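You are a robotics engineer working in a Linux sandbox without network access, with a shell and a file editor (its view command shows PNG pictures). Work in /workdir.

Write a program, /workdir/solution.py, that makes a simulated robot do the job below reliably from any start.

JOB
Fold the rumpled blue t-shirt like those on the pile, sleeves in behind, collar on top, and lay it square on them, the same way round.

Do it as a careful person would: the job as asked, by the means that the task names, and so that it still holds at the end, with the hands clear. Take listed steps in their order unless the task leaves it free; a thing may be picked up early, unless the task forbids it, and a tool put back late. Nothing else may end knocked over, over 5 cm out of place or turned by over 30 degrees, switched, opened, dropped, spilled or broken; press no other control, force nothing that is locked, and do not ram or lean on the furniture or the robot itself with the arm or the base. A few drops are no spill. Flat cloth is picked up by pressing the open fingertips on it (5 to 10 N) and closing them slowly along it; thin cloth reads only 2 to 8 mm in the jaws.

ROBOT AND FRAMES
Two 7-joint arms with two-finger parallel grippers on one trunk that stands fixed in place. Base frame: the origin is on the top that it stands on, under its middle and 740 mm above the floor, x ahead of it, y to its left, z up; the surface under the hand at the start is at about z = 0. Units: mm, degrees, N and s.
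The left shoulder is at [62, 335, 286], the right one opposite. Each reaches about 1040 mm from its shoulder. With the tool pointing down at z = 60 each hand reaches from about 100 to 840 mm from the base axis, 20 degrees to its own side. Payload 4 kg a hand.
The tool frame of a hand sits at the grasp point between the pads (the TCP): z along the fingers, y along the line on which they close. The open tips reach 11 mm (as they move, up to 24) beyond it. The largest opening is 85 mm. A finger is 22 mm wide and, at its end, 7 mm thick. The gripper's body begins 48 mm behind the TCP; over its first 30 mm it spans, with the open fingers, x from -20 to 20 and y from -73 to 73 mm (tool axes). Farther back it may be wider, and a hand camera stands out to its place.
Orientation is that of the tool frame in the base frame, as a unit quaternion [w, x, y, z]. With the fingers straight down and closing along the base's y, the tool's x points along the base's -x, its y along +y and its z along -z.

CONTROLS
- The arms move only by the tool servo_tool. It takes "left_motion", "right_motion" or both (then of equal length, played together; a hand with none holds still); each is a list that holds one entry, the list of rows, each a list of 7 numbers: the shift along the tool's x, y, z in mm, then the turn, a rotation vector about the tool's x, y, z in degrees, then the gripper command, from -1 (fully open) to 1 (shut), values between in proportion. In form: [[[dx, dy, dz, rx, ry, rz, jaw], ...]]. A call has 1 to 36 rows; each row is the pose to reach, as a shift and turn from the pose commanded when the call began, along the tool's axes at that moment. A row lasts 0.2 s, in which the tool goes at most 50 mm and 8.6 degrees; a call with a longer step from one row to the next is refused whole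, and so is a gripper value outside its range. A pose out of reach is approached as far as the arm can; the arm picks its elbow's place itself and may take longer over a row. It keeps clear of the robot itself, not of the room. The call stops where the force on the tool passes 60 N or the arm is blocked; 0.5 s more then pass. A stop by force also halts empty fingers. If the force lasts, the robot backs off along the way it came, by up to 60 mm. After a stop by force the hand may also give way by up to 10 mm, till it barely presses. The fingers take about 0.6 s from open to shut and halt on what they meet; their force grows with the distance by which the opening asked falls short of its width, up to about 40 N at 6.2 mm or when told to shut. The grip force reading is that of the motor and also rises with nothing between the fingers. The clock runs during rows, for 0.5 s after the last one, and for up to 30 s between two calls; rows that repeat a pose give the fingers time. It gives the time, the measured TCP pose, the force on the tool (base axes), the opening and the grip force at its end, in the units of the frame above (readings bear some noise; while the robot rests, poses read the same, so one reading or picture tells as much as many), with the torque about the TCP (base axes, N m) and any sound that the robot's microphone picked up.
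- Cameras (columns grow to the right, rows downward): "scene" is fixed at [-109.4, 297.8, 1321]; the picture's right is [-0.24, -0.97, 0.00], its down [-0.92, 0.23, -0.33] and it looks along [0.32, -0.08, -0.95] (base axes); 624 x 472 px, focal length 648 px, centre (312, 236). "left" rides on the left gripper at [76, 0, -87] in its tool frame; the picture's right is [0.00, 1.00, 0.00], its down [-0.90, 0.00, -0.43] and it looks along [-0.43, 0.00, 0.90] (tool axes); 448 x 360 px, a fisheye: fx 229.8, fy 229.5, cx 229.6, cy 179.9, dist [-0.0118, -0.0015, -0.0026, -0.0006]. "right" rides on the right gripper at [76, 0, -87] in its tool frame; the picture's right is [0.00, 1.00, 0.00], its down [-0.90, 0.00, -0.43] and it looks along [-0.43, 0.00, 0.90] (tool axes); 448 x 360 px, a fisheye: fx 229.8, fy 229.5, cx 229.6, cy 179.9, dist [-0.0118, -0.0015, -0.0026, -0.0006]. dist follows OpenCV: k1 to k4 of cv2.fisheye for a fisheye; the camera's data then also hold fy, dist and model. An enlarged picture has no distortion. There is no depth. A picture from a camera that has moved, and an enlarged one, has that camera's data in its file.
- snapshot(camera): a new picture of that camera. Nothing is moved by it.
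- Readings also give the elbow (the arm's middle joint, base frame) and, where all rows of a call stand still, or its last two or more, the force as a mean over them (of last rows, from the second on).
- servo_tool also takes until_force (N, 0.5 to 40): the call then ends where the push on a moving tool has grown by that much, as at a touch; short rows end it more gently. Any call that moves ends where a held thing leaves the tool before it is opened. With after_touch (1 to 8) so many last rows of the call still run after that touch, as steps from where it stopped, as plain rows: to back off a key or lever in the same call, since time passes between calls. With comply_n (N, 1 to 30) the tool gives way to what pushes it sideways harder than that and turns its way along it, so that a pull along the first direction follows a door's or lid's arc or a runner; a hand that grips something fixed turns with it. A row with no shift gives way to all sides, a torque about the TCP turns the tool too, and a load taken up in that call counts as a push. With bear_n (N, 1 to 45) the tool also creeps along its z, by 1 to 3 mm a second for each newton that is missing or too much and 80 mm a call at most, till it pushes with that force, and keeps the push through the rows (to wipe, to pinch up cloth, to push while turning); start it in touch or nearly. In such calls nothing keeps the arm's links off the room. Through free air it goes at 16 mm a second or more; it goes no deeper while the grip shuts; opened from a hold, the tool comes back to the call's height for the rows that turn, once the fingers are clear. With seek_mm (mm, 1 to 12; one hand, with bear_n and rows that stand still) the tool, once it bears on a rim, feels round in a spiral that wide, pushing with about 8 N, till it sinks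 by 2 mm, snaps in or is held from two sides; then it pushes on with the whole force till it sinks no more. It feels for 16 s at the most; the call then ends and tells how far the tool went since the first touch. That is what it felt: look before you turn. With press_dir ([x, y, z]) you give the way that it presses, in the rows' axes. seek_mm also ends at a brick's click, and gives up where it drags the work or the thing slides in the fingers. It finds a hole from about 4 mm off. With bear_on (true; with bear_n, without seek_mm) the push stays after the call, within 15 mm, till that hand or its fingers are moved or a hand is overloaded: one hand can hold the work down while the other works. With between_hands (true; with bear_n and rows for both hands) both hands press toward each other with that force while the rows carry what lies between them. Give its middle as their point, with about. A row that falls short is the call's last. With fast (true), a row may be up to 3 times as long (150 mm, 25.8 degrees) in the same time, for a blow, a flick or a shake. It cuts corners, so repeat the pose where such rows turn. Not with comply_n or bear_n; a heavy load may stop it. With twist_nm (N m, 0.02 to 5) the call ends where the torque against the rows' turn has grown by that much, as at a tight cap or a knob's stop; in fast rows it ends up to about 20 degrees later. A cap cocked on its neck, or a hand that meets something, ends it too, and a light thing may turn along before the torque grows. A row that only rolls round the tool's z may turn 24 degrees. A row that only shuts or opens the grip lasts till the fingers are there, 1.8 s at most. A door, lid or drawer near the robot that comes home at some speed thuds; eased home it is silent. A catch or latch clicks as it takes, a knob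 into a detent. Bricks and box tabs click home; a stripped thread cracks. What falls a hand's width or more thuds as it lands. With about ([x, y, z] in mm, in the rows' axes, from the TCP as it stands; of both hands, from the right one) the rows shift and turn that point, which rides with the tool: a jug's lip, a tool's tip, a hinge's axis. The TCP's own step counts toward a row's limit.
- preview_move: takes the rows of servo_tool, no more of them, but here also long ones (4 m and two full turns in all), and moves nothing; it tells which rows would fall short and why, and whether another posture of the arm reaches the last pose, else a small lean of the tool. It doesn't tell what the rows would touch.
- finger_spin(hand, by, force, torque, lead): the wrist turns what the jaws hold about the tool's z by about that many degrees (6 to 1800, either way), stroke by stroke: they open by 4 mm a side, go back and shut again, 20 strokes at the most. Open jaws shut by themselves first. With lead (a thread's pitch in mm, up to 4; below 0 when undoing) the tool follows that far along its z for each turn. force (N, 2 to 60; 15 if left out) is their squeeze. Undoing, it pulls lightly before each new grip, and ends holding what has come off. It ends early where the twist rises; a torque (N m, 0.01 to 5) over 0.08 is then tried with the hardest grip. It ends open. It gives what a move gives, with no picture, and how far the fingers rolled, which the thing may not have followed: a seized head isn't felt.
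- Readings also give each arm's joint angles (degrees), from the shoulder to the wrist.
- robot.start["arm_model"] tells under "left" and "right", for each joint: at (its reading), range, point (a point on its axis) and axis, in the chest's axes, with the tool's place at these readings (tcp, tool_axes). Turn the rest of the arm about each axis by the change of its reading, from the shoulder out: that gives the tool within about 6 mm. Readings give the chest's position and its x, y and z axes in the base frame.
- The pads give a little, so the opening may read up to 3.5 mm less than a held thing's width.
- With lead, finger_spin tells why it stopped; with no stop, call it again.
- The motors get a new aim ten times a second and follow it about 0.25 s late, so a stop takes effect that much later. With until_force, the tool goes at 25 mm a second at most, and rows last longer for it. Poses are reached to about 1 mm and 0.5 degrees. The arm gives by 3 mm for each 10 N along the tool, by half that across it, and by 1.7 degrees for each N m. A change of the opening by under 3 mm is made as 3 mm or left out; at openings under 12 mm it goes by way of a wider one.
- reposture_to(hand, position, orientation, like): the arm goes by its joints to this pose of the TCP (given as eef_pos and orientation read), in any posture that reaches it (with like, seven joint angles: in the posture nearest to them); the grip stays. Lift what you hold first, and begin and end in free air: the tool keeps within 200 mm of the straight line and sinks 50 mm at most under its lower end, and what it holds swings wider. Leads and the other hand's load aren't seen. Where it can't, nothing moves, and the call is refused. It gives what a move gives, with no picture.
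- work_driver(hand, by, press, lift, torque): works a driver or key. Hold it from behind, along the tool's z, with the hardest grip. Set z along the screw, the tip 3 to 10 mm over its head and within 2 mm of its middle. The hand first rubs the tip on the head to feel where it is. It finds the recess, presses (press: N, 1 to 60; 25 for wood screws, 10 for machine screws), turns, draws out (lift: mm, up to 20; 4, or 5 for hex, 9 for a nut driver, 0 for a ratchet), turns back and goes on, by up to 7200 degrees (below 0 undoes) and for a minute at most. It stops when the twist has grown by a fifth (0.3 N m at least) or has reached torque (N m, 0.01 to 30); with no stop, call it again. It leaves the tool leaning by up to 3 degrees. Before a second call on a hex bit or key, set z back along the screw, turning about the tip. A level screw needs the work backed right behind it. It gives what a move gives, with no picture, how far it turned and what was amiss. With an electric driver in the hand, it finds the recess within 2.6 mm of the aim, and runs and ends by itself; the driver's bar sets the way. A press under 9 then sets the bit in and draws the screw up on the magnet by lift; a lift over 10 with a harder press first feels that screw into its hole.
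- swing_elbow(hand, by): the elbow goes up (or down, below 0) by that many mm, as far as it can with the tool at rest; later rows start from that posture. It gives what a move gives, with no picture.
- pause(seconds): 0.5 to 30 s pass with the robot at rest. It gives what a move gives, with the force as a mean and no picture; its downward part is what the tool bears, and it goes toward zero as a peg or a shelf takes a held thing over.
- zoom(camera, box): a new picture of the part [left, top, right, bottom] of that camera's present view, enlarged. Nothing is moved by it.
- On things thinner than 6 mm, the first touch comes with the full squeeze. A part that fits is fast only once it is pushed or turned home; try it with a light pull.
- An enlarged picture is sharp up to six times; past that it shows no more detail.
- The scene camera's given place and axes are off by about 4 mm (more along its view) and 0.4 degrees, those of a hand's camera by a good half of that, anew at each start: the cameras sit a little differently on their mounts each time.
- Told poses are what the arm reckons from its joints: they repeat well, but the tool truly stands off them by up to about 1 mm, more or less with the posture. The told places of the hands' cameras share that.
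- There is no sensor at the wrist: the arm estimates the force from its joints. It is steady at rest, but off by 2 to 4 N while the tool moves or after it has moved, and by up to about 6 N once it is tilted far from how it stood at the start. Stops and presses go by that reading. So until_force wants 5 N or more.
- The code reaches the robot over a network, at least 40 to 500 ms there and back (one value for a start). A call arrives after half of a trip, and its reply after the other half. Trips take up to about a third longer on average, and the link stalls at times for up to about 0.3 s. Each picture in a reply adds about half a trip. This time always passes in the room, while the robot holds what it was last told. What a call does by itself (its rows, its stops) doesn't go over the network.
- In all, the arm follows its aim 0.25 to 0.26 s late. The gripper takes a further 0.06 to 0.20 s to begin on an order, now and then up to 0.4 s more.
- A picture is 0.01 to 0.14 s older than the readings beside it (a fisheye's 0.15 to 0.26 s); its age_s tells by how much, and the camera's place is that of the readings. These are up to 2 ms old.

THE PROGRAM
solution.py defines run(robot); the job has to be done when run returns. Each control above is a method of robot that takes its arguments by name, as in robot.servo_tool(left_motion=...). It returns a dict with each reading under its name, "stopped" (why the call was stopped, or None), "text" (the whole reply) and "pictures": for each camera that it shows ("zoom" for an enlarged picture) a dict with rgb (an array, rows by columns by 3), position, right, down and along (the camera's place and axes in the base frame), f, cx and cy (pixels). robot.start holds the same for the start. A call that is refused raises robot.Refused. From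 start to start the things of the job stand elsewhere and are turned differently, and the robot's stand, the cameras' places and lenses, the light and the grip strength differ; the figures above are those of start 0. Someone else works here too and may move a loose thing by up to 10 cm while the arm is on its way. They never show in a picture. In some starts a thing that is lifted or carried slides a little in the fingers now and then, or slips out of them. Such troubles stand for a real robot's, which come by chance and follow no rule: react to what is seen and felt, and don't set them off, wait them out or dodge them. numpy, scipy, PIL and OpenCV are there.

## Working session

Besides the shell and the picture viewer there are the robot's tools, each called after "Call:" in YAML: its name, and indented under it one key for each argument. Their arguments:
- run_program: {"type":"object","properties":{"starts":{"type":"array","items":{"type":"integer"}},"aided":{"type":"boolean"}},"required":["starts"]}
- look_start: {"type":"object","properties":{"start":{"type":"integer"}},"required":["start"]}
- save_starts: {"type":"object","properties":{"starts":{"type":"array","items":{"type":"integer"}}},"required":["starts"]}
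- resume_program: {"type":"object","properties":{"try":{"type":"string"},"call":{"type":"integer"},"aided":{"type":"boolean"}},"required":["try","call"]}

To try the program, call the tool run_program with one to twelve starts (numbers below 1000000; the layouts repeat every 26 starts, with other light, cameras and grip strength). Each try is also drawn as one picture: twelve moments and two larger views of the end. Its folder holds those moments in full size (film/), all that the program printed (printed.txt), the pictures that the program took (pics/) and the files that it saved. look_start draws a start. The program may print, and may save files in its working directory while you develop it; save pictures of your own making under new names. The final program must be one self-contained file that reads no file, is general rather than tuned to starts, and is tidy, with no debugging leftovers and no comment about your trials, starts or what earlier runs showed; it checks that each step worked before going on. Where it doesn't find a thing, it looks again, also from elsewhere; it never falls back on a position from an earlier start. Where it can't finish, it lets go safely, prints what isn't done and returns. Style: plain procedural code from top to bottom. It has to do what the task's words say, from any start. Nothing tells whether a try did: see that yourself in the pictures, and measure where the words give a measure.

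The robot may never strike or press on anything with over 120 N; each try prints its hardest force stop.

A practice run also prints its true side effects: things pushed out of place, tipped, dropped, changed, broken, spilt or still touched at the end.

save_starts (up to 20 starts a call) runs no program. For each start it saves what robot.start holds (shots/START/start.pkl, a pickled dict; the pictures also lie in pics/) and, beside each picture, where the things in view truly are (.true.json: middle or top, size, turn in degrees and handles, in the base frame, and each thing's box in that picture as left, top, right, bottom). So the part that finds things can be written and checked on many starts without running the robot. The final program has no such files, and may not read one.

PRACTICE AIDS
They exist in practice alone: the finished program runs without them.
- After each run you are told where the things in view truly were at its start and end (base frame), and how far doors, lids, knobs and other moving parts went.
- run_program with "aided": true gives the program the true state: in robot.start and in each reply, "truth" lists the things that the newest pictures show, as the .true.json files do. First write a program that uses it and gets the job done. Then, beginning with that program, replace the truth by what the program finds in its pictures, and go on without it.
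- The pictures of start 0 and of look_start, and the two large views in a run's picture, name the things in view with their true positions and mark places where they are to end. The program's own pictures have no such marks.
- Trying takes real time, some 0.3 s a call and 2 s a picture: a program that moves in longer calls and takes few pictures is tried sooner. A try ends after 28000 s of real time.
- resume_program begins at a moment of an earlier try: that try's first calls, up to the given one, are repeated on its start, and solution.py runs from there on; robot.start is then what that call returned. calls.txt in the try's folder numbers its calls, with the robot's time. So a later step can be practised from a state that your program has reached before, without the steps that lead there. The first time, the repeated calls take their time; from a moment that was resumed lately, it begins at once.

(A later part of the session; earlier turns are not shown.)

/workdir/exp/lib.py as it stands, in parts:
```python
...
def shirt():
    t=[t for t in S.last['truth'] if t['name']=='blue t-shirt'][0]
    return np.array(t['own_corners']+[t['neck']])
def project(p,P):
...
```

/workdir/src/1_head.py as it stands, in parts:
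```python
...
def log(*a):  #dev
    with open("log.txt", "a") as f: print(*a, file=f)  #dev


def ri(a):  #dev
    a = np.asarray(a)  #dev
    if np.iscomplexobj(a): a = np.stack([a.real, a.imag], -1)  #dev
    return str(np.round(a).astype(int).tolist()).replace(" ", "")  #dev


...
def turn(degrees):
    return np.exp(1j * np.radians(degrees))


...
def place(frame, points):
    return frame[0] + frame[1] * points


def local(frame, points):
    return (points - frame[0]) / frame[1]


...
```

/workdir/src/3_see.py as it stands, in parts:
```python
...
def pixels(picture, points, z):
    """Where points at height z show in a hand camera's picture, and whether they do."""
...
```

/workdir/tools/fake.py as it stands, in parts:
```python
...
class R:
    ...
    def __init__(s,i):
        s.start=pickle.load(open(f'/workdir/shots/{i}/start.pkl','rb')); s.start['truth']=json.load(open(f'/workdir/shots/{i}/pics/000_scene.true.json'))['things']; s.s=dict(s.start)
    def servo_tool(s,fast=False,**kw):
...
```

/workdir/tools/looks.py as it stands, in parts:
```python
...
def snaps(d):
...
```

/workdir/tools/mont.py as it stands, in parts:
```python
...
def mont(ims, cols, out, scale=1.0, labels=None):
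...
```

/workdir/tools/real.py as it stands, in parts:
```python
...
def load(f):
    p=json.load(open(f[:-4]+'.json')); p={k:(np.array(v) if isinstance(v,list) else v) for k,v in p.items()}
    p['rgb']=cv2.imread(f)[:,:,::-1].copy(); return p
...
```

View /workdir/view/a.png

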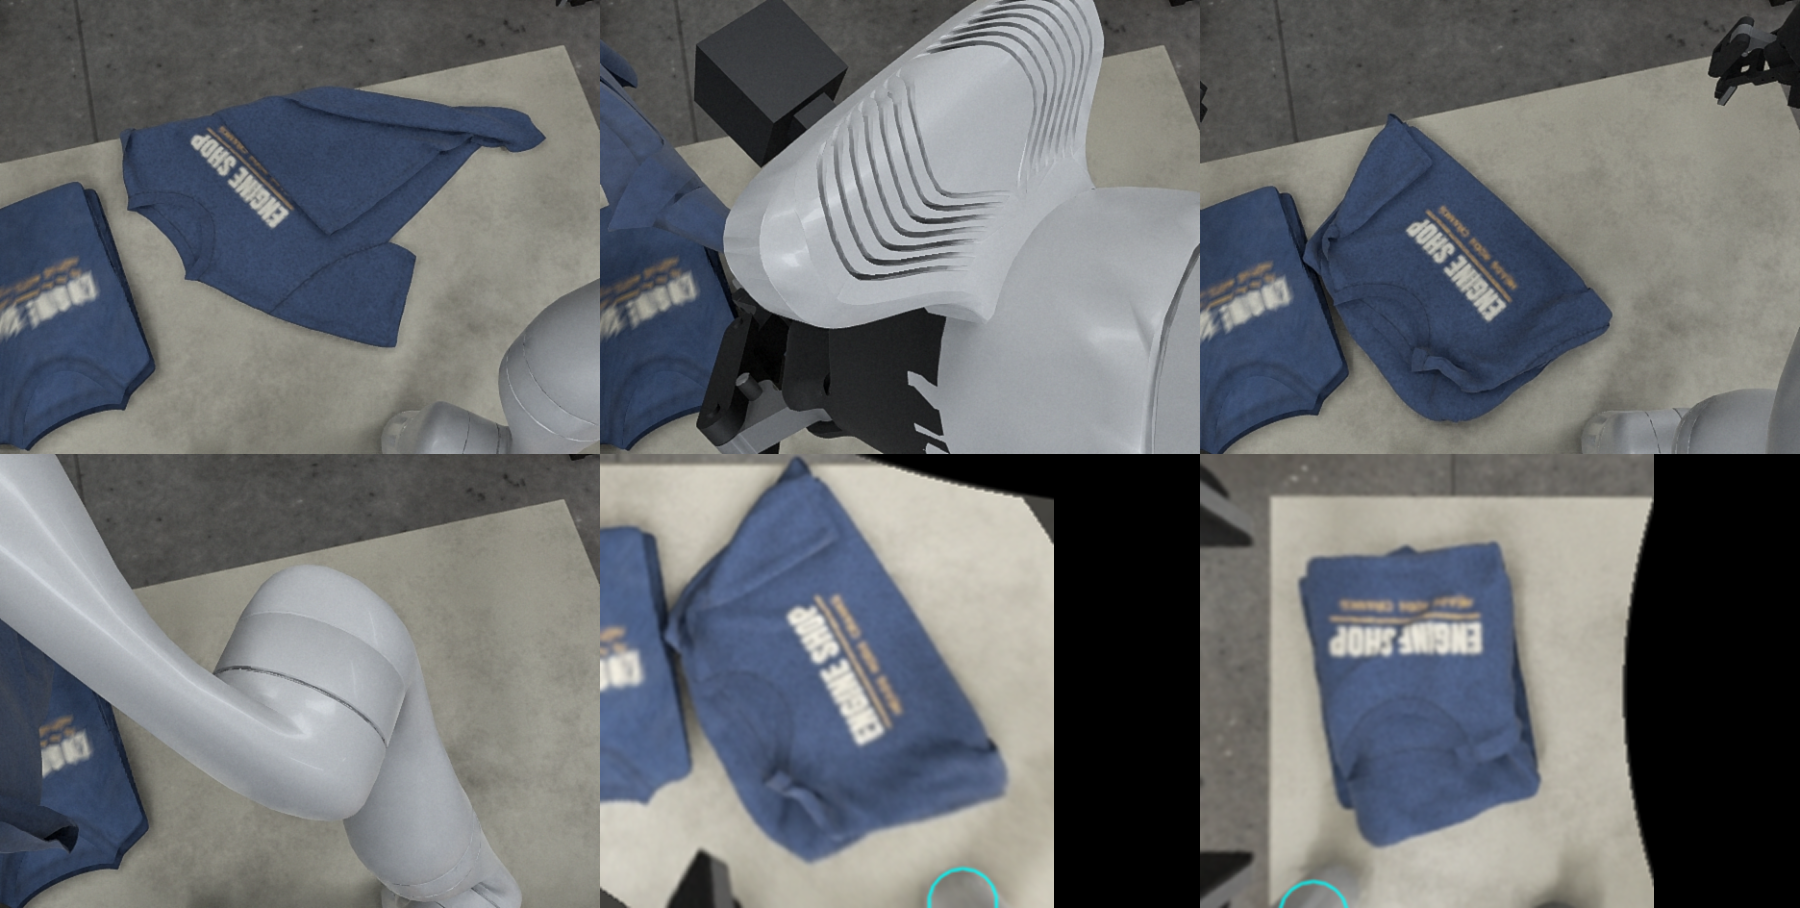

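```bash
cd /workdir; awk '/^def run/,0' runs/007_start2/solution.py | cut -c1-220; grep -h -i 'taut\|stretch\|span' runs/007_start*/log.txt | head -30 | cut -c1-150
```

```text
def run(robot):
    init(robot)
    try: main(robot)
    except Exception: log(traceback.format_exc()); print('EXC',traceback.format_exc()[-300:])
KEYS=[19.8,449.7,464.2,135.6,594.8,378.2,332.2,146.9,204.8,140.6,385.8,138.1]
def pinch(targets,mode,extra=None):
    # targets: hand -> (xy, closing direction)
    o={0:85,1:50,2:50}[mode]; zt={85:11,50:20}[o]
    up={h:(at(p,110),near_yaw(h,p,d+90),jaw(o)) for h,(p,d) in targets.items()}
    move({**up,'step':90},{h:(at(p,zt+14),) for h,(p,d) in targets.items()},{**{h:(at(p,zt+(2 if mode<2 else 0)),) for h,(p,d) in targets.items()},'step':10},tag='down')
    if mode<2:
        for h in targets: move({h:(),'n':3},{h:(None,None,1),'n':7},tag='pinch',bear_n=7)
    else:
        move({**{h:(at(p,23),None,jaw(20)) for h,(p,d) in targets.items()},'n':3},{**{h:(at(p,24),None,1) for h,(p,d) in targets.items()},'n':3},tag='pinch')
def tail(pic,d,z=4):
    xs,ys=np.meshgrid(np.arange(130,640,3.),np.arange(-600,-15,3.),indexing='ij')
    uv=project(pic,np.stack([xs,ys,xs*0+z],-1)).astype(np.float32)
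    im=cv2.remap(pic['rgb'],uv[...,0],uv[...,1],cv2.INTER_LINEAR).astype(float)
    m=((im[...,2]-im[...,0])/(im.sum(-1)+30)>0.08).astype(np.uint8)
    m=cv2.morphologyEx(m,cv2.MORPH_OPEN,np.ones((3,3)))
    n,lab,st,_=cv2.connectedComponentsWithStats(m); m=lab==1+np.argmax(st[1:,4])
    P=np.stack([xs[m],ys[m]],1); s=P@unit(d)[:2]
    return P[s>s.max()-40].mean(0)
def main(robot):
    lane=int(np.argmin(np.abs(np.array(KEYS)-robot.start['pictures']['scene']['position'][0]))); mode=lane%3; log('lane',lane)
    c=np.array([t for t in robot.start['truth'] if t['name']=='blue t-shirt'][0]['centre'])
    repost('left',[400,80,330],-60); repost('right',at(c,250),0)
    move({'right':(at(c,[100,85,112,100][lane//3]),)},{'right':(None,None,1),'n':3},tag='grab')
    move({'right':(at(c,250),)},{'right':([400,-200,620],),'step':80},{'right':([400,-170,430],),'step':80},{'right':([400,-460,170],)},tag='lift+lay')
    p=tail(snap('left'),90); snap('scene'); log('tail',ri(p))
    pinch({'left':(p,0 if lane%2 else 90)},mode)
    move({'right':(None,None,-1),'n':3,'left':(at(p,80),)},{'right':([380,-560,400],),'left':(at(p,300),),'step':70},{'left':([470,-300,800],),'right':([330,-560,350],-90),'step':70},{'n':2},tag='lift')
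    snap('right')
    move({'left':([380,-40,500],)},tag='lay')
    move({'right':([420,-430,330],-90)},tag='look')
    p=tail(snap('right'),-75); snap('scene'); log('tail',ri(p))
    pinch({'right':(p,15 if lane%2 else 105)},mode)
    move({'right':(at(p,150),)},{'right':([260,-600,570],),'left':([260,-20,570],),'step':70},tag='raise')
    for k in range(8):
        w=310+12*k
        r=move({'right':([260,-310-w,570],),'left':([260,-310+w,570],)},{'n':1},tag='stretch')
        if (r['right_contact_force'][1]-r['left_contact_force'][1])/2>5: break
    snap('scene')
    move({'right':([200,-380-w,470],),'left':([200,-380+w,470],)},{'right':([610,-380-w,60],),'left':([610,-380+w,60],)},{'left':(None,None,-1),'right':(None,None,-1),'n':3},{'right':([560,-700,330],-30),'left':([500,100
    snap('scene')
    move({'right':([480,-380,450],0),'step':90},tag='look'); snap('right')
18 stretch t 61.2 real 1597  l[261, 0, 566] f[0, -7, -1] o4.5 J[32, 2, -27, 60, 1, 98, 31] r[259, -619, 567] f[0, 3, 0] o10.4 J[-21, -5, 29, 66, 5, 99
19 stretch t 62.4 real 1630  l[261, 11, 566] f[1, -10, -1] o4.5 J[31, 0, -26, 61, 0, 98, 33] r[260, -630, 567] f[0, 8, 1] o10.4 J[-21, -4, 31, 65, 4, 
18 stretch t 67.6 real 1617  l[262, 0, 569] f[-1, -1, 0] o6.5 J[66, 0, 9, 60, 0, 99, -58] r[259, -617, 569] f[0, 1, -1] o5.8 J[-62, -4, -6, 65, 0, 99,
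19 stretch t 69.2 real 1656  l[261, 12, 569] f[0, -1, 0] o6.5 J[66, -1, 8, 61, 0, 99, -58] r[259, -629, 570] f[-1, 1, -1] o4.3 J[-62, -3, -6, 64, 0, 9
20 stretch t 70.4 real 1682  l[262, 24, 569] f[0, -2, 1] o6.8 J[66, -2, 9, 63, 0, 99, -57] r[259, -640, 569] f[1, 1, -1] o4.3 J[-62, -1, -5, 62, 0, 99
21 stretch t 71.6 real 1707  l[262, 35, 568] f[-1, -4, 1] o6.8 J[65, -4, 9, 64, 1, 99, -56] r[259, -652, 570] f[0, 1, -1] o4.3 J[-63, 0, -4, 61, 0, 99
22 stretch t 72.8 real 1739  l[262, 46, 568] f[-1, -6, 1] o6.8 J[65, -5, 9, 66, 1, 99, -55] r[258, -664, 570] f[-1, 3, 0] o4.7 J[-63, 1, -4, 60, 0, 99
23 stretch t 74.0 real 1762  l[261, 58, 569] f[-1, -7, 2] o7.2 J[64, -6, 9, 67, 2, 99, -54] r[259, -675, 570] f[-1, 6, -3] o4.7 J[-63, 3, -3, 58, 0, 1
18 stretch t 65.3 real 1572  l[260, -1, 571] f[1, -1, 0] o3.9 J[34, 2, -27, 59, 2, 100, 30] r[260, -619, 566] f[0, 0, -1] o3.7 J[-23, -6, 27, 66, 5, 9
19 stretch t 66.5 real 1600  l[259, 10, 570] f[0, 0, 1] o3.9 J[32, 0, -26, 60, 1, 100, 32] r[260, -631, 566] f[-1, 0, -1] o3.7 J[-23, -4, 29, 65, 4, 9
20 stretch t 67.7 real 1623  l[259, 22, 571] f[1, 0, 0] o3.9 J[31, -1, -25, 61, -1, 100, 34] r[260, -643, 566] f[0, 1, -1] o3.7 J[-25, -2, 31, 63, 2, 
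21 stretch t 68.9 real 1649  l[259, 35, 571] f[3, -1, 2] o3.9 J[30, -3, -24, 63, -2, 100, 36] r[260, -655, 566] f[-1, 1, -2] o3.7 J[-26, -1, 32, 62, 1
22 stretch t 70.1 real 1676  l[259, 47, 571] f[2, -2, -2] o3.9 J[29, -4, -22, 64, -3, 100, 38] r[260, -667, 566] f[-1, 1, -1] o3.7 J[-27, 0, 34, 61, 0
23 stretch t 71.3 real 1701  l[258, 58, 570] f[2, -2, -1] o3.9 J[28, -6, -21, 65, -3, 100, 39] r[260, -679, 566] f[0, 1, -1] o3.7 J[-28, 2, 35, 60, -2
24 stretch t 72.7 real 1733  l[259, 70, 570] f[0, -3, -1] o3.9 J[27, -7, -20, 66, -4, 100, 41] r[260, -691, 565] f[1, 2, -1] o3.7 J[-30, 4, 36, 58, -4
25 stretch t 73.9 real 1758  l[259, 83, 570] f[2, -3, 0] o3.9 J[26, -8, -18, 68, -5, 100, 44] r[260, -703, 566] f[0, 3, 0] o3.7 J[-32, 6, 37, 56, -6, 
18 stretch t 51.8 real 1099  l[260, 1, 571] f[0, -1, -1] o3.6 J[78, 0, 20, 60, -1, 99, -58] r[260, -616, 568] f[0, 0, -1] o3.6 J[-46, -4, 7, 65, 2, 99
19 stretch t 52.8 real 1120  l[261, 13, 571] f[0, -1, -2] o3.6 J[78, -1, 20, 62, 0, 100, -58] r[261, -628, 568] f[0, 0, -2] o3.6 J[-46, -3, 9, 64, 1, 
20 stretch t 53.7 real 1142  l[260, 25, 570] f[0, -2, -2] o3.6 J[77, -3, 19, 63, 1, 100, -57] r[261, -640, 568] f[1, 1, -1] o3.6 J[-47, -2, 9, 63, 1, 
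21 stretch t 54.7 real 1159  l[260, 37, 571] f[-1, -3, -2] o3.6 J[77, -4, 19, 64, 2, 100, -57] r[260, -652, 569] f[0, 0, 0] o3.6 J[-47, -1, 10, 62, 1,
22 stretch t 55.7 real 1178  l[261, 48, 571] f[-1, -2, -2] o3.6 J[77, -5, 19, 65, 2, 100, -56] r[260, -664, 568] f[0, 1, -1] o3.6 J[-48, 1, 11, 60, 0,
23 stretch t 56.7 real 1197  l[260, 61, 571] f[-1, -2, -2] o3.6 J[76, -7, 19, 66, 3, 100, -56] r[261, -676, 569] f[0, 2, -1] o3.6 J[-48, 2, 12, 59, 0,
24 stretch t 57.9 real 1218  l[260, 72, 571] f[0, -3, -2] o3.6 J[76, -8, 18, 68, 4, 100, -56] r[260, -688, 568] f[1, 2, -1] o3.6 J[-49, 4, 13, 57, -1,
25 stretch t 58.8 real 1238  l[261, 84, 570] f[-1, -4, -2] o3.6 J[79, -10, 20, 69, 6, 100, -56] r[260, -699, 568] f[0, 2, -1] o3.6 J[-50, 5, 14, 56, -
18 stretch t 67.5 real 1605  l[261, 1, 570] f[-1, -1, -1] o1.6 J[31, 2, -28, 59, 1, 100, 31] r[259, -620, 567] f[1, 0, 0] o4.0 J[-57, -4, 0, 65, 0, 99
19 stretch t 68.5 real 1623  l[261, 13, 571] f[1, 0, -1] o1.6 J[30, 0, -27, 60, 0, 100, 33] r[259, -632, 568] f[2, 2, 2] o4.0 J[-57, -3, 0, 64, 0, 99,
20 stretch t 69.6 real 1644  l[260, 24, 570] f[0, -1, -1] o1.6 J[28, -1, -26, 62, -2, 99, 35] r[259, -644, 567] f[0, 2, 1] o4.0 J[-57, -1, 1, 62, 0, 9
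21 stretch t 70.7 real 1663  l[260, 37, 570] f[2, -1, -1] o1.6 J[28, -3, -25, 63, -2, 100, 37] r[259, -656, 567] f[0, 1, 0] o4.0 J[-57, 0, 2, 61, 0, 9
22 stretch t 71.7 real 1684  l[261, 48, 570] f[0, -2, -1] o1.6 J[26, -4, -23, 64, -4, 100, 39] r[258, -668, 567] f[2, 1, 1] o4.0 J[-58, 1, 2, 60, 0, 9
23 stretch t 72.8 real 1705  l[261, 60, 570] f[1, -3, 0] o1.6 J[26, -6, -22, 65, -4, 100, 41] r[259, -680, 567] f[1, 3, 3] o4.0 J[-58, 3, 3, 58, 0, 99
```

```bash
cd /workdir; python3 - <<'E'
import sys; sys.path[:0]=['/workdir/tools']
from looks import *
ims=[];lab=[]
for i in (1,7,8,11,12,13,22,25,2,4,10,17):
    d=f'runs/008_start{i}'; sn=snaps(d)
    k=[j for j in range(len(sn)-2) if [s[1] for s in sn[j:j+3]]==['left','right','scene']][0]
    ims+=[cv2.resize(cv2.imread(s[0]),(300,240)) for s in sn[k:k+3]]; lab+=[i,'','']
mont(ims,6,'view/a.png',1,lab)
E
```

```text
(no output)
```

View /workdir/view/a.png

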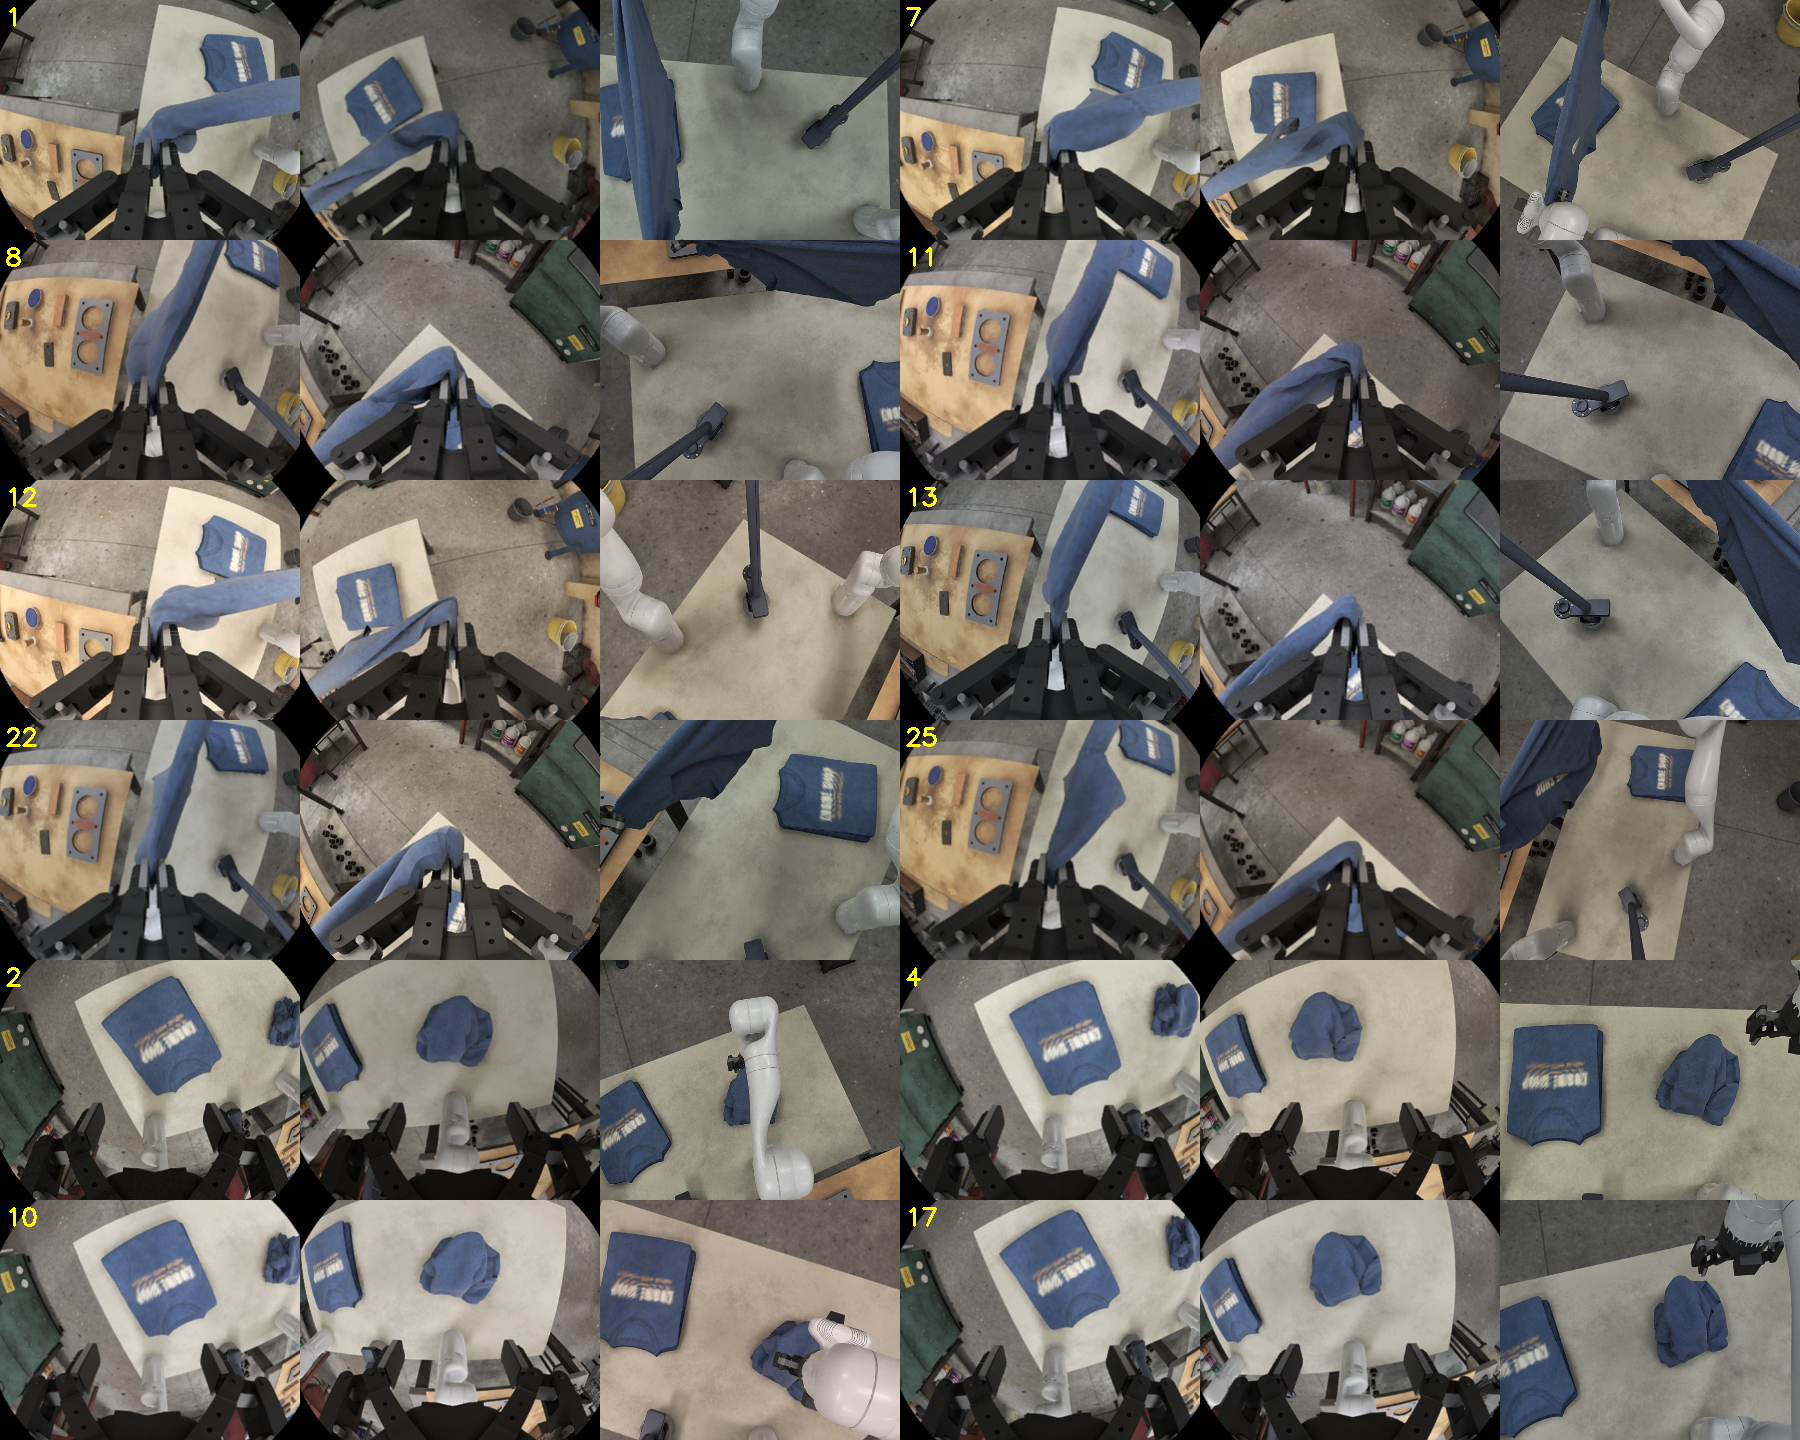

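```bash
cd /workdir; for i in 1 8 11 13 22 25 2 4 10 17; do echo "== $i"; grep -m1 -B5 -A0 '^taut' runs/008_start$i/log.txt | grep -v OFF | sed 's/J\[[^]]*\]//g; s/real [0-9]*//; s/the force on the tool.*asked//' | grep -v spread | cut -c1-200 | tail -3; done; for i in 2 28 30 36 4 43 54 69 17 56; do echo -n "007 $i: "; grep stretch runs/007_start$i/log.txt | tail -1 | sed 's/J\[[^]]*\]//g'; done; grep -n "^def move" -A12 runs/007_start2/solution.py | grep -n step | head -3; grep -o "'left':(None,None,-1),'right':(None,None,-1).*" runs/007_start2/solution.py
```

```text
== 1
  27 t 72.4  stopped in row 6 (right hand): ; the commanded pose now lies on the row's line, as far along as the tool got l[509,25,557] f[-1,-3,0] o4.8  r[199,-594,560] f[0,0,0] o4.5 
taut 688
== 8
  26 t 66.5   l[328,160,561] f[-1,-2,-1] o5.1  r[661,-350,560] f[2,-1,1] o4.4 
  27 t 70.7  stopped in row 15 (right hand): ; the commanded pose now lies on the row's line, as far along as the tool got l[289,216,560] f[1,-6,-1] o5.1  r[697,-404,560] f[-1,2,1] o4.8 
taut 736
== 11
  26 t 66.2   l[314,180,563] f[-1,0,-2] o6.0  r[680,-366,556] f[-1,1,-1] o3.9 
  27 t 69.1  stopped in row 11 (right hand): ; the commanded pose now lies on the row's line, as far along as the tool got l[292,213,562] f[2,-4,-1] o6.0  r[701,-399,555] f[-4,4,-1] o4.5 
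taut 730
== 13
  26 t 78.1   l[314,184,562] f[1,0,1] o4.8  r[719,-386,559] f[-1,1,1] o4.0 
  27 t 80.6  stopped in row 8 (right hand): ; the commanded pose now lies on the row's line, as far along as the tool got l[296,207,562] f[2,-1,1] o4.8  r[734,-406,560] f[-2,3,1] o4.0 
taut 749
== 22
  26 t 64.7   l[328,164,562] f[2,-3,-2] o5.2  r[702,-352,556] f[0,3,-3] o6.4 
  27 t 67.2  stopped in row 9 (right hand): ; the commanded pose now lies on the row's line, as far along as the tool got l[310,191,561] f[4,-5,-2] o5.2  r[719,-378,556] f[-3,5,-1] o7.2 
taut 695
== 25
  26 t 66.8   l[315,186,560] f[1,-1,0] o6.8  r[705,-359,556] f[-1,2,-2] o3.4 
  27 t 69.3  stopped in row 9 (left hand): ; the commanded pose now lies on the row's line, as far along as the tool got l[297,210,560] f[3,-5,0] o6.8  r[720,-380,556] f[-2,4,0] o4.2 
taut 721
== 2
  27 t 69.7  stopped in row 8 (right hand): ; the commanded pose now lies on the row's line, as far along as the tool got l[340,-10,559] f[1,-4,1] o4.3  r[577,-662,563] f[-3,4,0] o6.1 
taut 689
== 4
  26 t 71.3   l[352,-46,560] f[0,0,-1] o4.1  r[579,-525,560] f[-1,3,0] o4.3 
  27 t 73.6  stopped in row 8 (left hand): ; the commanded pose now lies on the row's line, as far along as the tool got l[341,-25,558] f[1,-4,-1] o4.1  r[590,-545,561] f[-1,4,1] o4.8 
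taut 569
== 10
  26 t 69.1   l[435,6,562] f[0,1,-1] o5.6  r[280,-527,562] f[0,2,-2] o5.9 
  27 t 71.7  stopped in row 9 (right hand): ; the commanded pose now lies on the row's line, as far along as the tool got l[440,30,562] f[-1,-4,1] o5.9  r[274,-554,562] f[1,6,-2] o6.5 
taut 600
== 17
  26 t 69.8   l[440,35,558] f[0,-3,-2] o6.4  r[271,-547,561] f[0,1,0] o4.8 
  27 t 73.6  stopped in row 15 (right hand): ; the commanded pose now lies on the row's line, as far along as the tool got l[452,93,560] f[-2,-5,-1] o6.7  r[257,-603,561] f[1,3,1] o4.8 
taut 717
007 2: 23 stretch t 74.0 real 1762  l[261, 58, 569] f[-1, -7, 2] o7.2  r[259, -675, 570] f[-1, 6, -3] o4.7  K [[253, -685, 548], [241, -364, 304], [290, 57, 537], [295, -431, 116], [259, -91, 245]]
007 28: 25 stretch t 73.9 real 1758  l[259, 83, 570] f[2, -3, 0] o3.9  r[260, -703, 566] f[0, 3, 0] o3.7  K [[269, -736, 563], [239, -378, 283], [263, 75, 553], [257, -440, 99], [262, -97, 235]]
007 30: 25 stretch t 58.8 real 1238  l[261, 84, 570] f[-1, -4, -2] o3.6  r[260, -699, 568] f[0, 2, -1] o3.6  K [[220, -253, 264], [258, 77, 543], [303, -194, 115], [264, -707, 548], [296, -536, 250]]
007 36: 25 stretch t 75.2 real 1751  l[260, 83, 570] f[-1, -6, 0] o1.6  r[259, -702, 567] f[1, 5, 2] o4.0  K [[266, -739, 562], [249, -348, 285], [309, 87, 471], [270, -446, 114], [263, -124, 209]]
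007 4: 25 stretch t 70.7 real 1669  l[260, 84, 571] f[1, -1, -1] o4.3  r[260, -703, 568] f[0, 4, 2] o6.0  K [[267, -724, 550], [240, -386, 293], [263, 75, 560], [285, -449, 127], [288, -113, 254]]
007 43: 18 stretch t 63.4 real 1635  l[258, -3, 572] f[2, -7, 0] o4.5  r[258, -616, 570] f[-1, 7, 0] o4.5  K [[283, -676, 401], [264, -469, 341], [268, -8, 555], [287, -463, 67], [292, -141, 211]]
007 54: 22 stretch t 77.2 real 1847  l[259, 47, 570] f[0, -5, -2] o4.5  r[260, -666, 570] f[1, 6, -1] o7.3  K [[251, -696, 538], [234, -381, 282], [267, 40, 541], [261, -450, 103], [255, -114, 224]]
007 69: 24 stretch t 66.7 real 1576  l[258, 69, 569] f[-2, -6, -2] o4.0  r[260, -690, 570] f[1, 5, -1] o3.6  K [[222, -243, 274], [254, 53, 527], [242, -196, 161], [289, -703, 522], [271, -523, 296]]
007 17: 19 stretch t 62.4 real 1630  l[261, 11, 566] f[1, -10, -1] o4.5  r[260, -630, 567] f[0, 8, 1] o10.4  K [[269, -663, 552], [215, -514, 432], [266, 3, 544], [250, -634, 501], [283, -307, 353]]
007 56: 24 stretch t 69.3 real 1602  l[260, 70, 569] f[-1, -5, -1] o3.5  r[260, -690, 570] f[1, 7, -1] o4.1  K [[261, -160, 179], [266, 70, 544], [296, -361, 288], [234, -663, 306], [271, -665, 512]]
1:59:def move(*legs,step=48,tag='',**kw):
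5:63-    fast=max([step]+[l.get('step',0) for l in legs])>49
'left':(None,None,-1),'right':(None,None,-1),'n':3},{'right':([560,-700,330],-30),'left':([500,100,330],-30),'step':80},tag='lay')
```

```bash
cd /workdir; python3 - <<'E'
import sys; sys.path[:0]=['/workdir/tools']
from looks import *
ims=[];lab=[]
for i in (1,7,8,11,12,13,22,25,2,4,10,17):
    d=f'runs/008_start{i}'; sn=snaps(d)
    k=[j for j in range(len(sn)) if sn[j][2].startswith('yoke') and sn[j][1]=='scene']
    f=sn[k[1]][0] if len(k)>1 else sn[-1][0]
    ims.append(cv2.resize(cv2.imread(f),(450,340),interpolation=cv2.INTER_AREA)); lab.append(i)
mont(ims,4,'view/a.png',1,lab)
E
```

```text
(no output)
```

View /workdir/view/a.png

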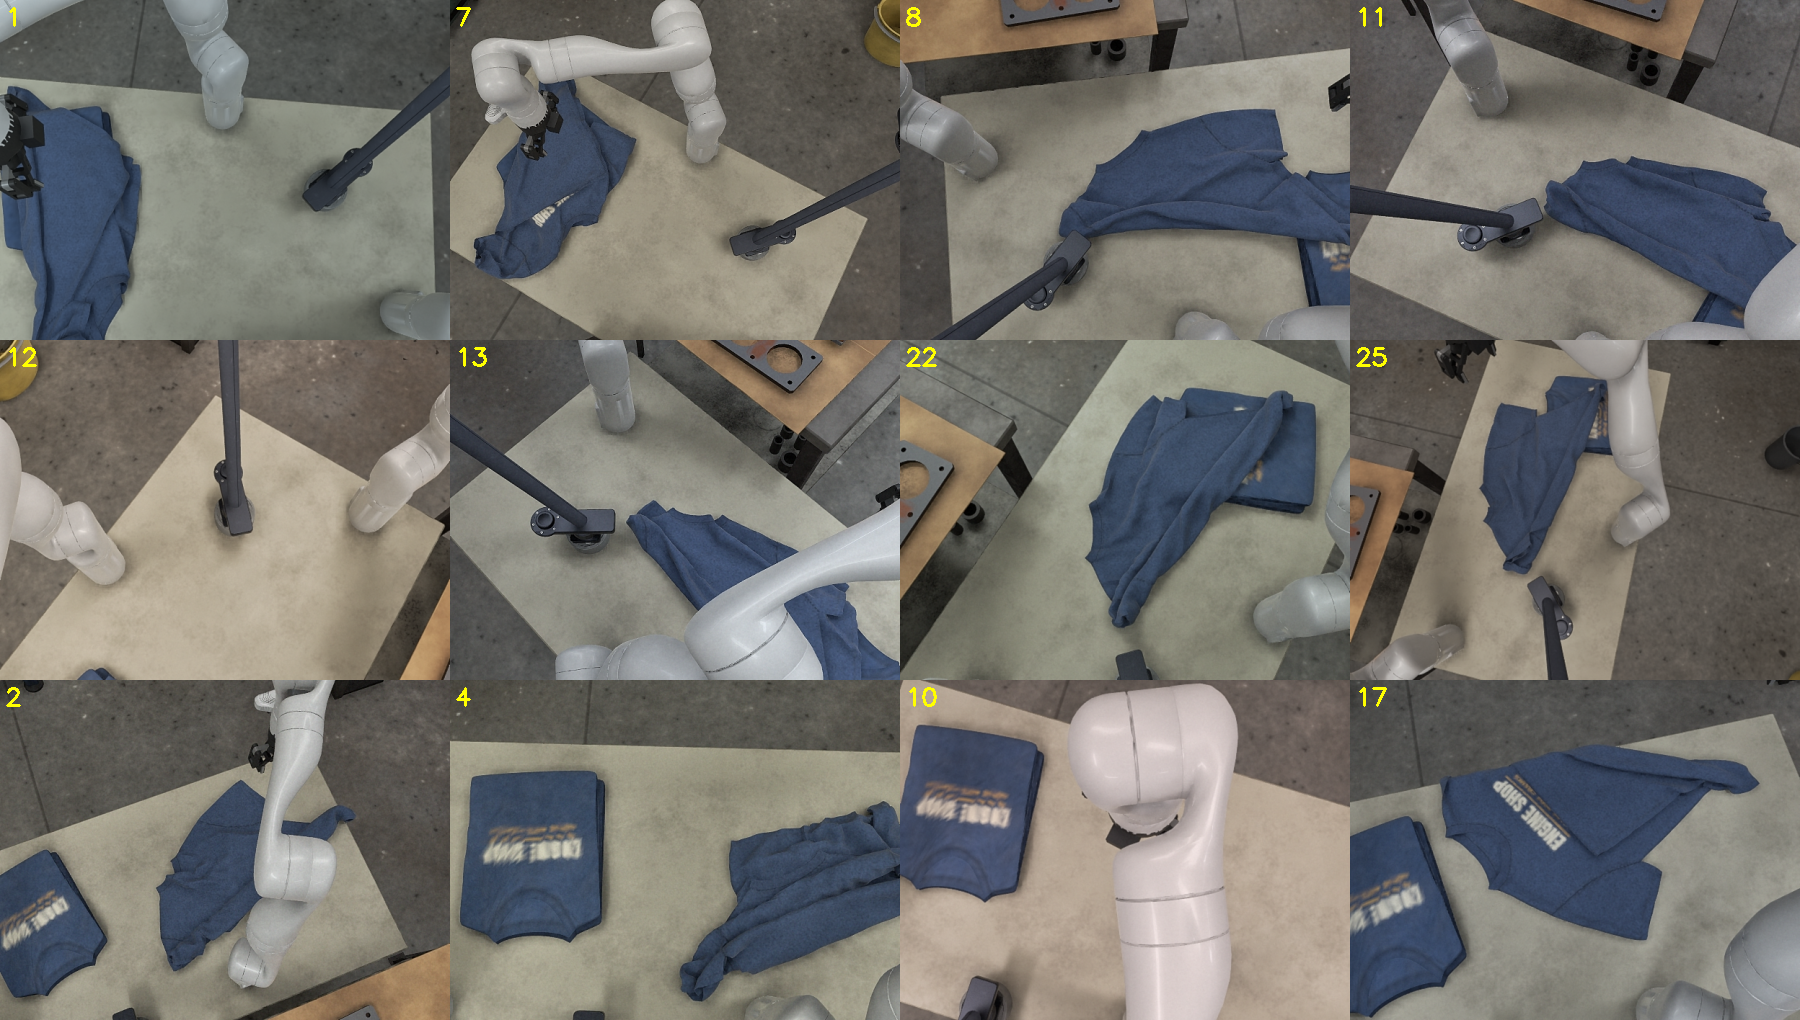

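```bash
cd /workdir; cat > tools/tails.py <<'E'
import sys; sys.path[:0]=['/workdir/tools']
from looks import *
ims=[];lab=[]
for i in sys.argv[2:]:
    d=f'/workdir/runs/{sys.argv[1]}_start{i}'; sn=[s for s in snaps(d) if s[2].startswith('tail')]; L=open(d+'/log.txt').read()
    tr=re.findall(r'trail (\w+) \[(-?\d+),(-?\d+)\]@(-?[\d.]+)',L); tp=re.findall(r'tip \[(-?\d+),(-?\d+)\] hang (\d+)',L)
    for k,(s,t,q) in enumerate(zip(sn,tr,tp)):
        F=(complex(int(t[1]),int(t[2])),S.turn(float(t[3]))); g=np.arange(300,-130,-1.5)[:,None]+1j*np.arange(150,-150,-1.5); p=load(s[0])
        c,r,seen=S.pixels(p,S.place(F,g),5); im=cv2.remap(p['rgb'],c,r,cv2.INTER_CUBIC)[:,:,::-1].copy()
        z=S.local(F,complex(int(q[0]),int(q[1]))); cv2.circle(im,(int((150-z.imag)/1.5),int((300-z.real)/1.5)),3,(0,0,255),-1)
        ims.append(im); lab.append(f'{i}.{k} {t[0][0]} {q[2]}')
mont(ims,9,'/workdir/view/a.png',1,lab)
E
python3 tools/tails.py 008 1 7 8 11 12 13 22 25 2 4 10 17
```

```text
(no output)
```

View /workdir/view/a.png

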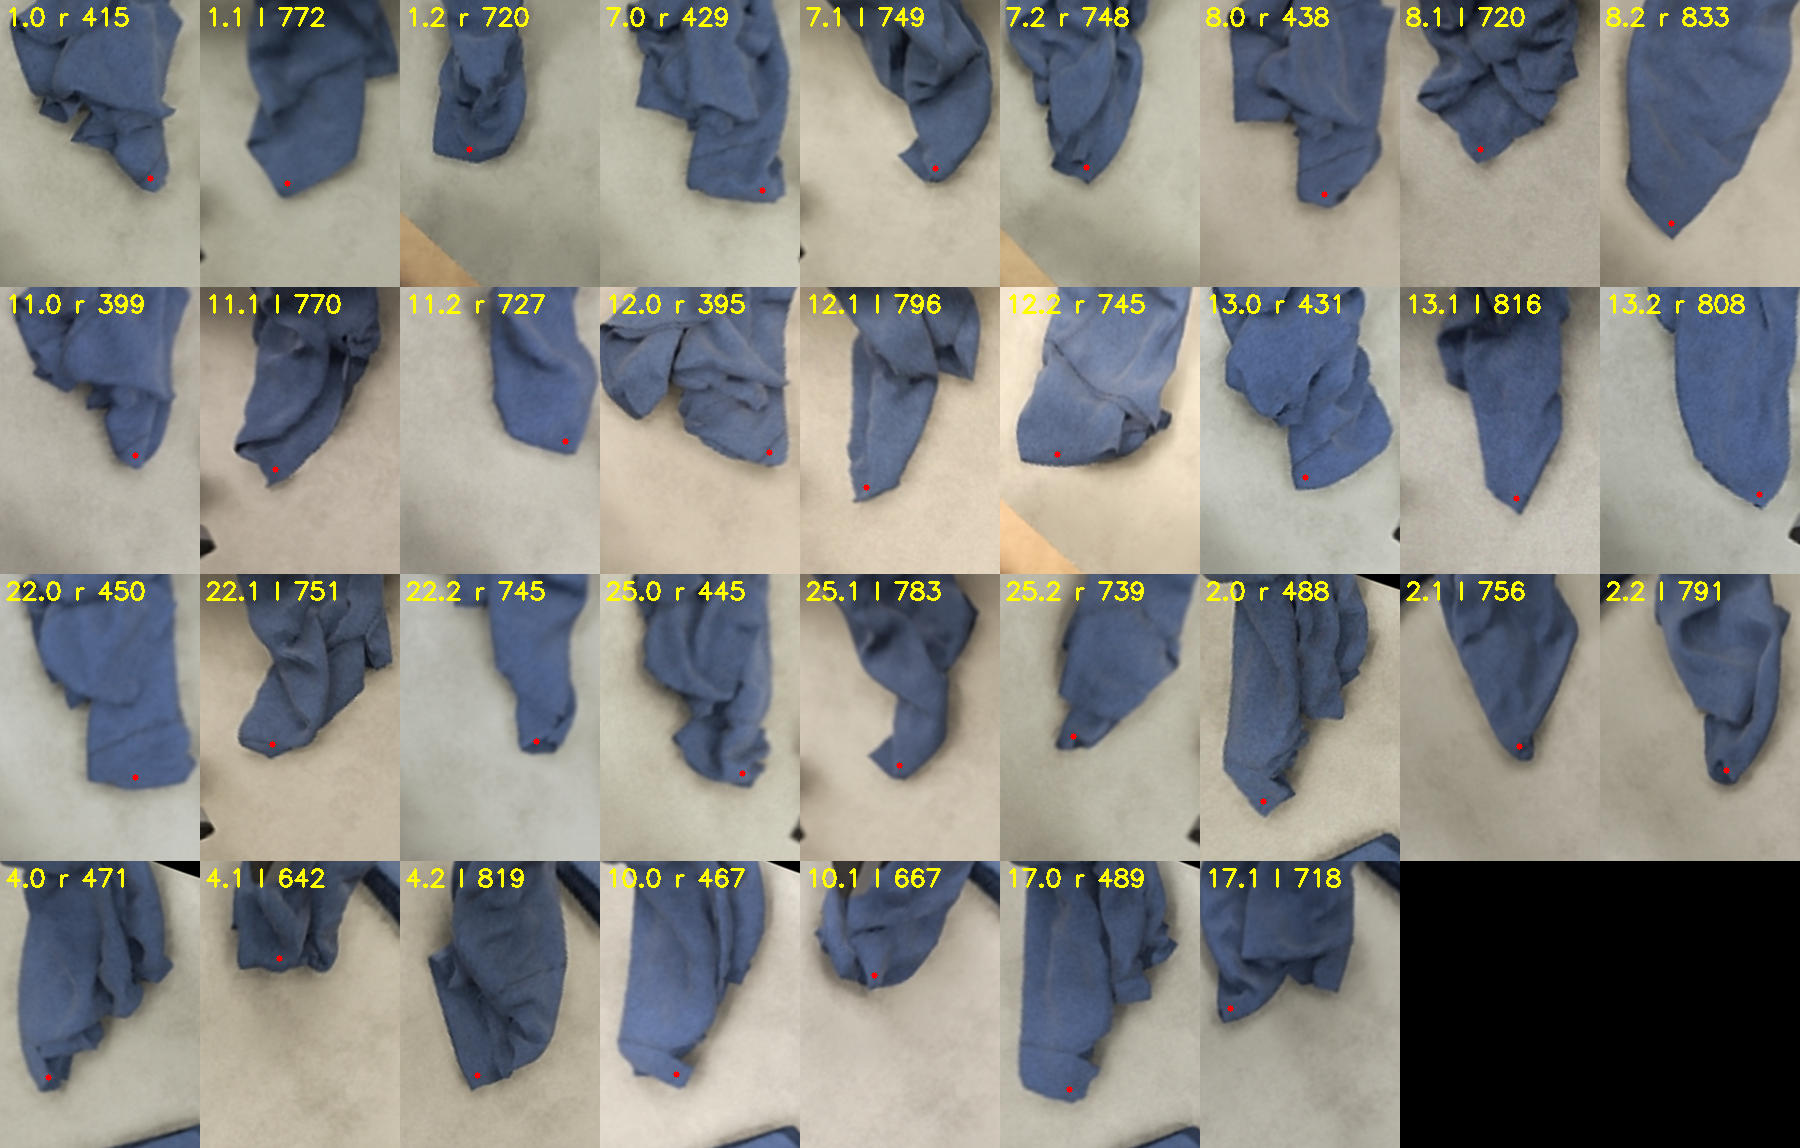

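```bash
cd /workdir; python3 - <<'E'
import sys; sys.path[:0]=['/workdir/tools']
from looks import *
ims=[];lab=[]
for i in (1,7,8,12,22,25,2,17):
    d=f'runs/008_start{i}'; f=[s for s in snaps(d) if s[2].startswith('yoke') and s[1]!='scene'][0][0]
    T=[t for t in json.load(open(f'shots/{i}/pics/000_scene.true.json'))['things']+json.load(open(f'shots/{i}/pics/000_right.true.json'))['things']+json.load(open(f'shots/{i}/pics/000_left.true.json'))['things'] if t['name']=='blue t-shirt'][0]
    c=complex(*T['centre'][:2]); K=[complex(*k[:2]) for k in T['own_corners']+[T['neck']]]; u=(K[3]-c)/abs(K[3]-c); F=(c,u)
    g=np.arange(220,-220,-1.)[:,None]+1j*np.arange(220,-220,-1.); p=load(f)
    cc,r,seen=S.pixels(p,S.place(F,g),3); im=cv2.remap(p['rgb'],cc,r,cv2.INTER_CUBIC)[:,:,::-1].copy(); im=np.clip(im*1.3,0,255).astype(np.uint8)
    for k,z in enumerate(K):
        z=S.local(F,z); cv2.circle(im,(int(220-z.imag),int(220-z.real)),3,(0,0,255),-1); cv2.putText(im,'hhssn'[k],(int(225-z.imag),int(220-z.real)),0,.5,(0,255,255))
    ims.append(im); lab.append(f"{i} {S.ri(S.local(F,complex(*p['position'][:2])))}")
mont(ims,4,'view/a.png',1,lab)
E
```

```text
(no output)
```

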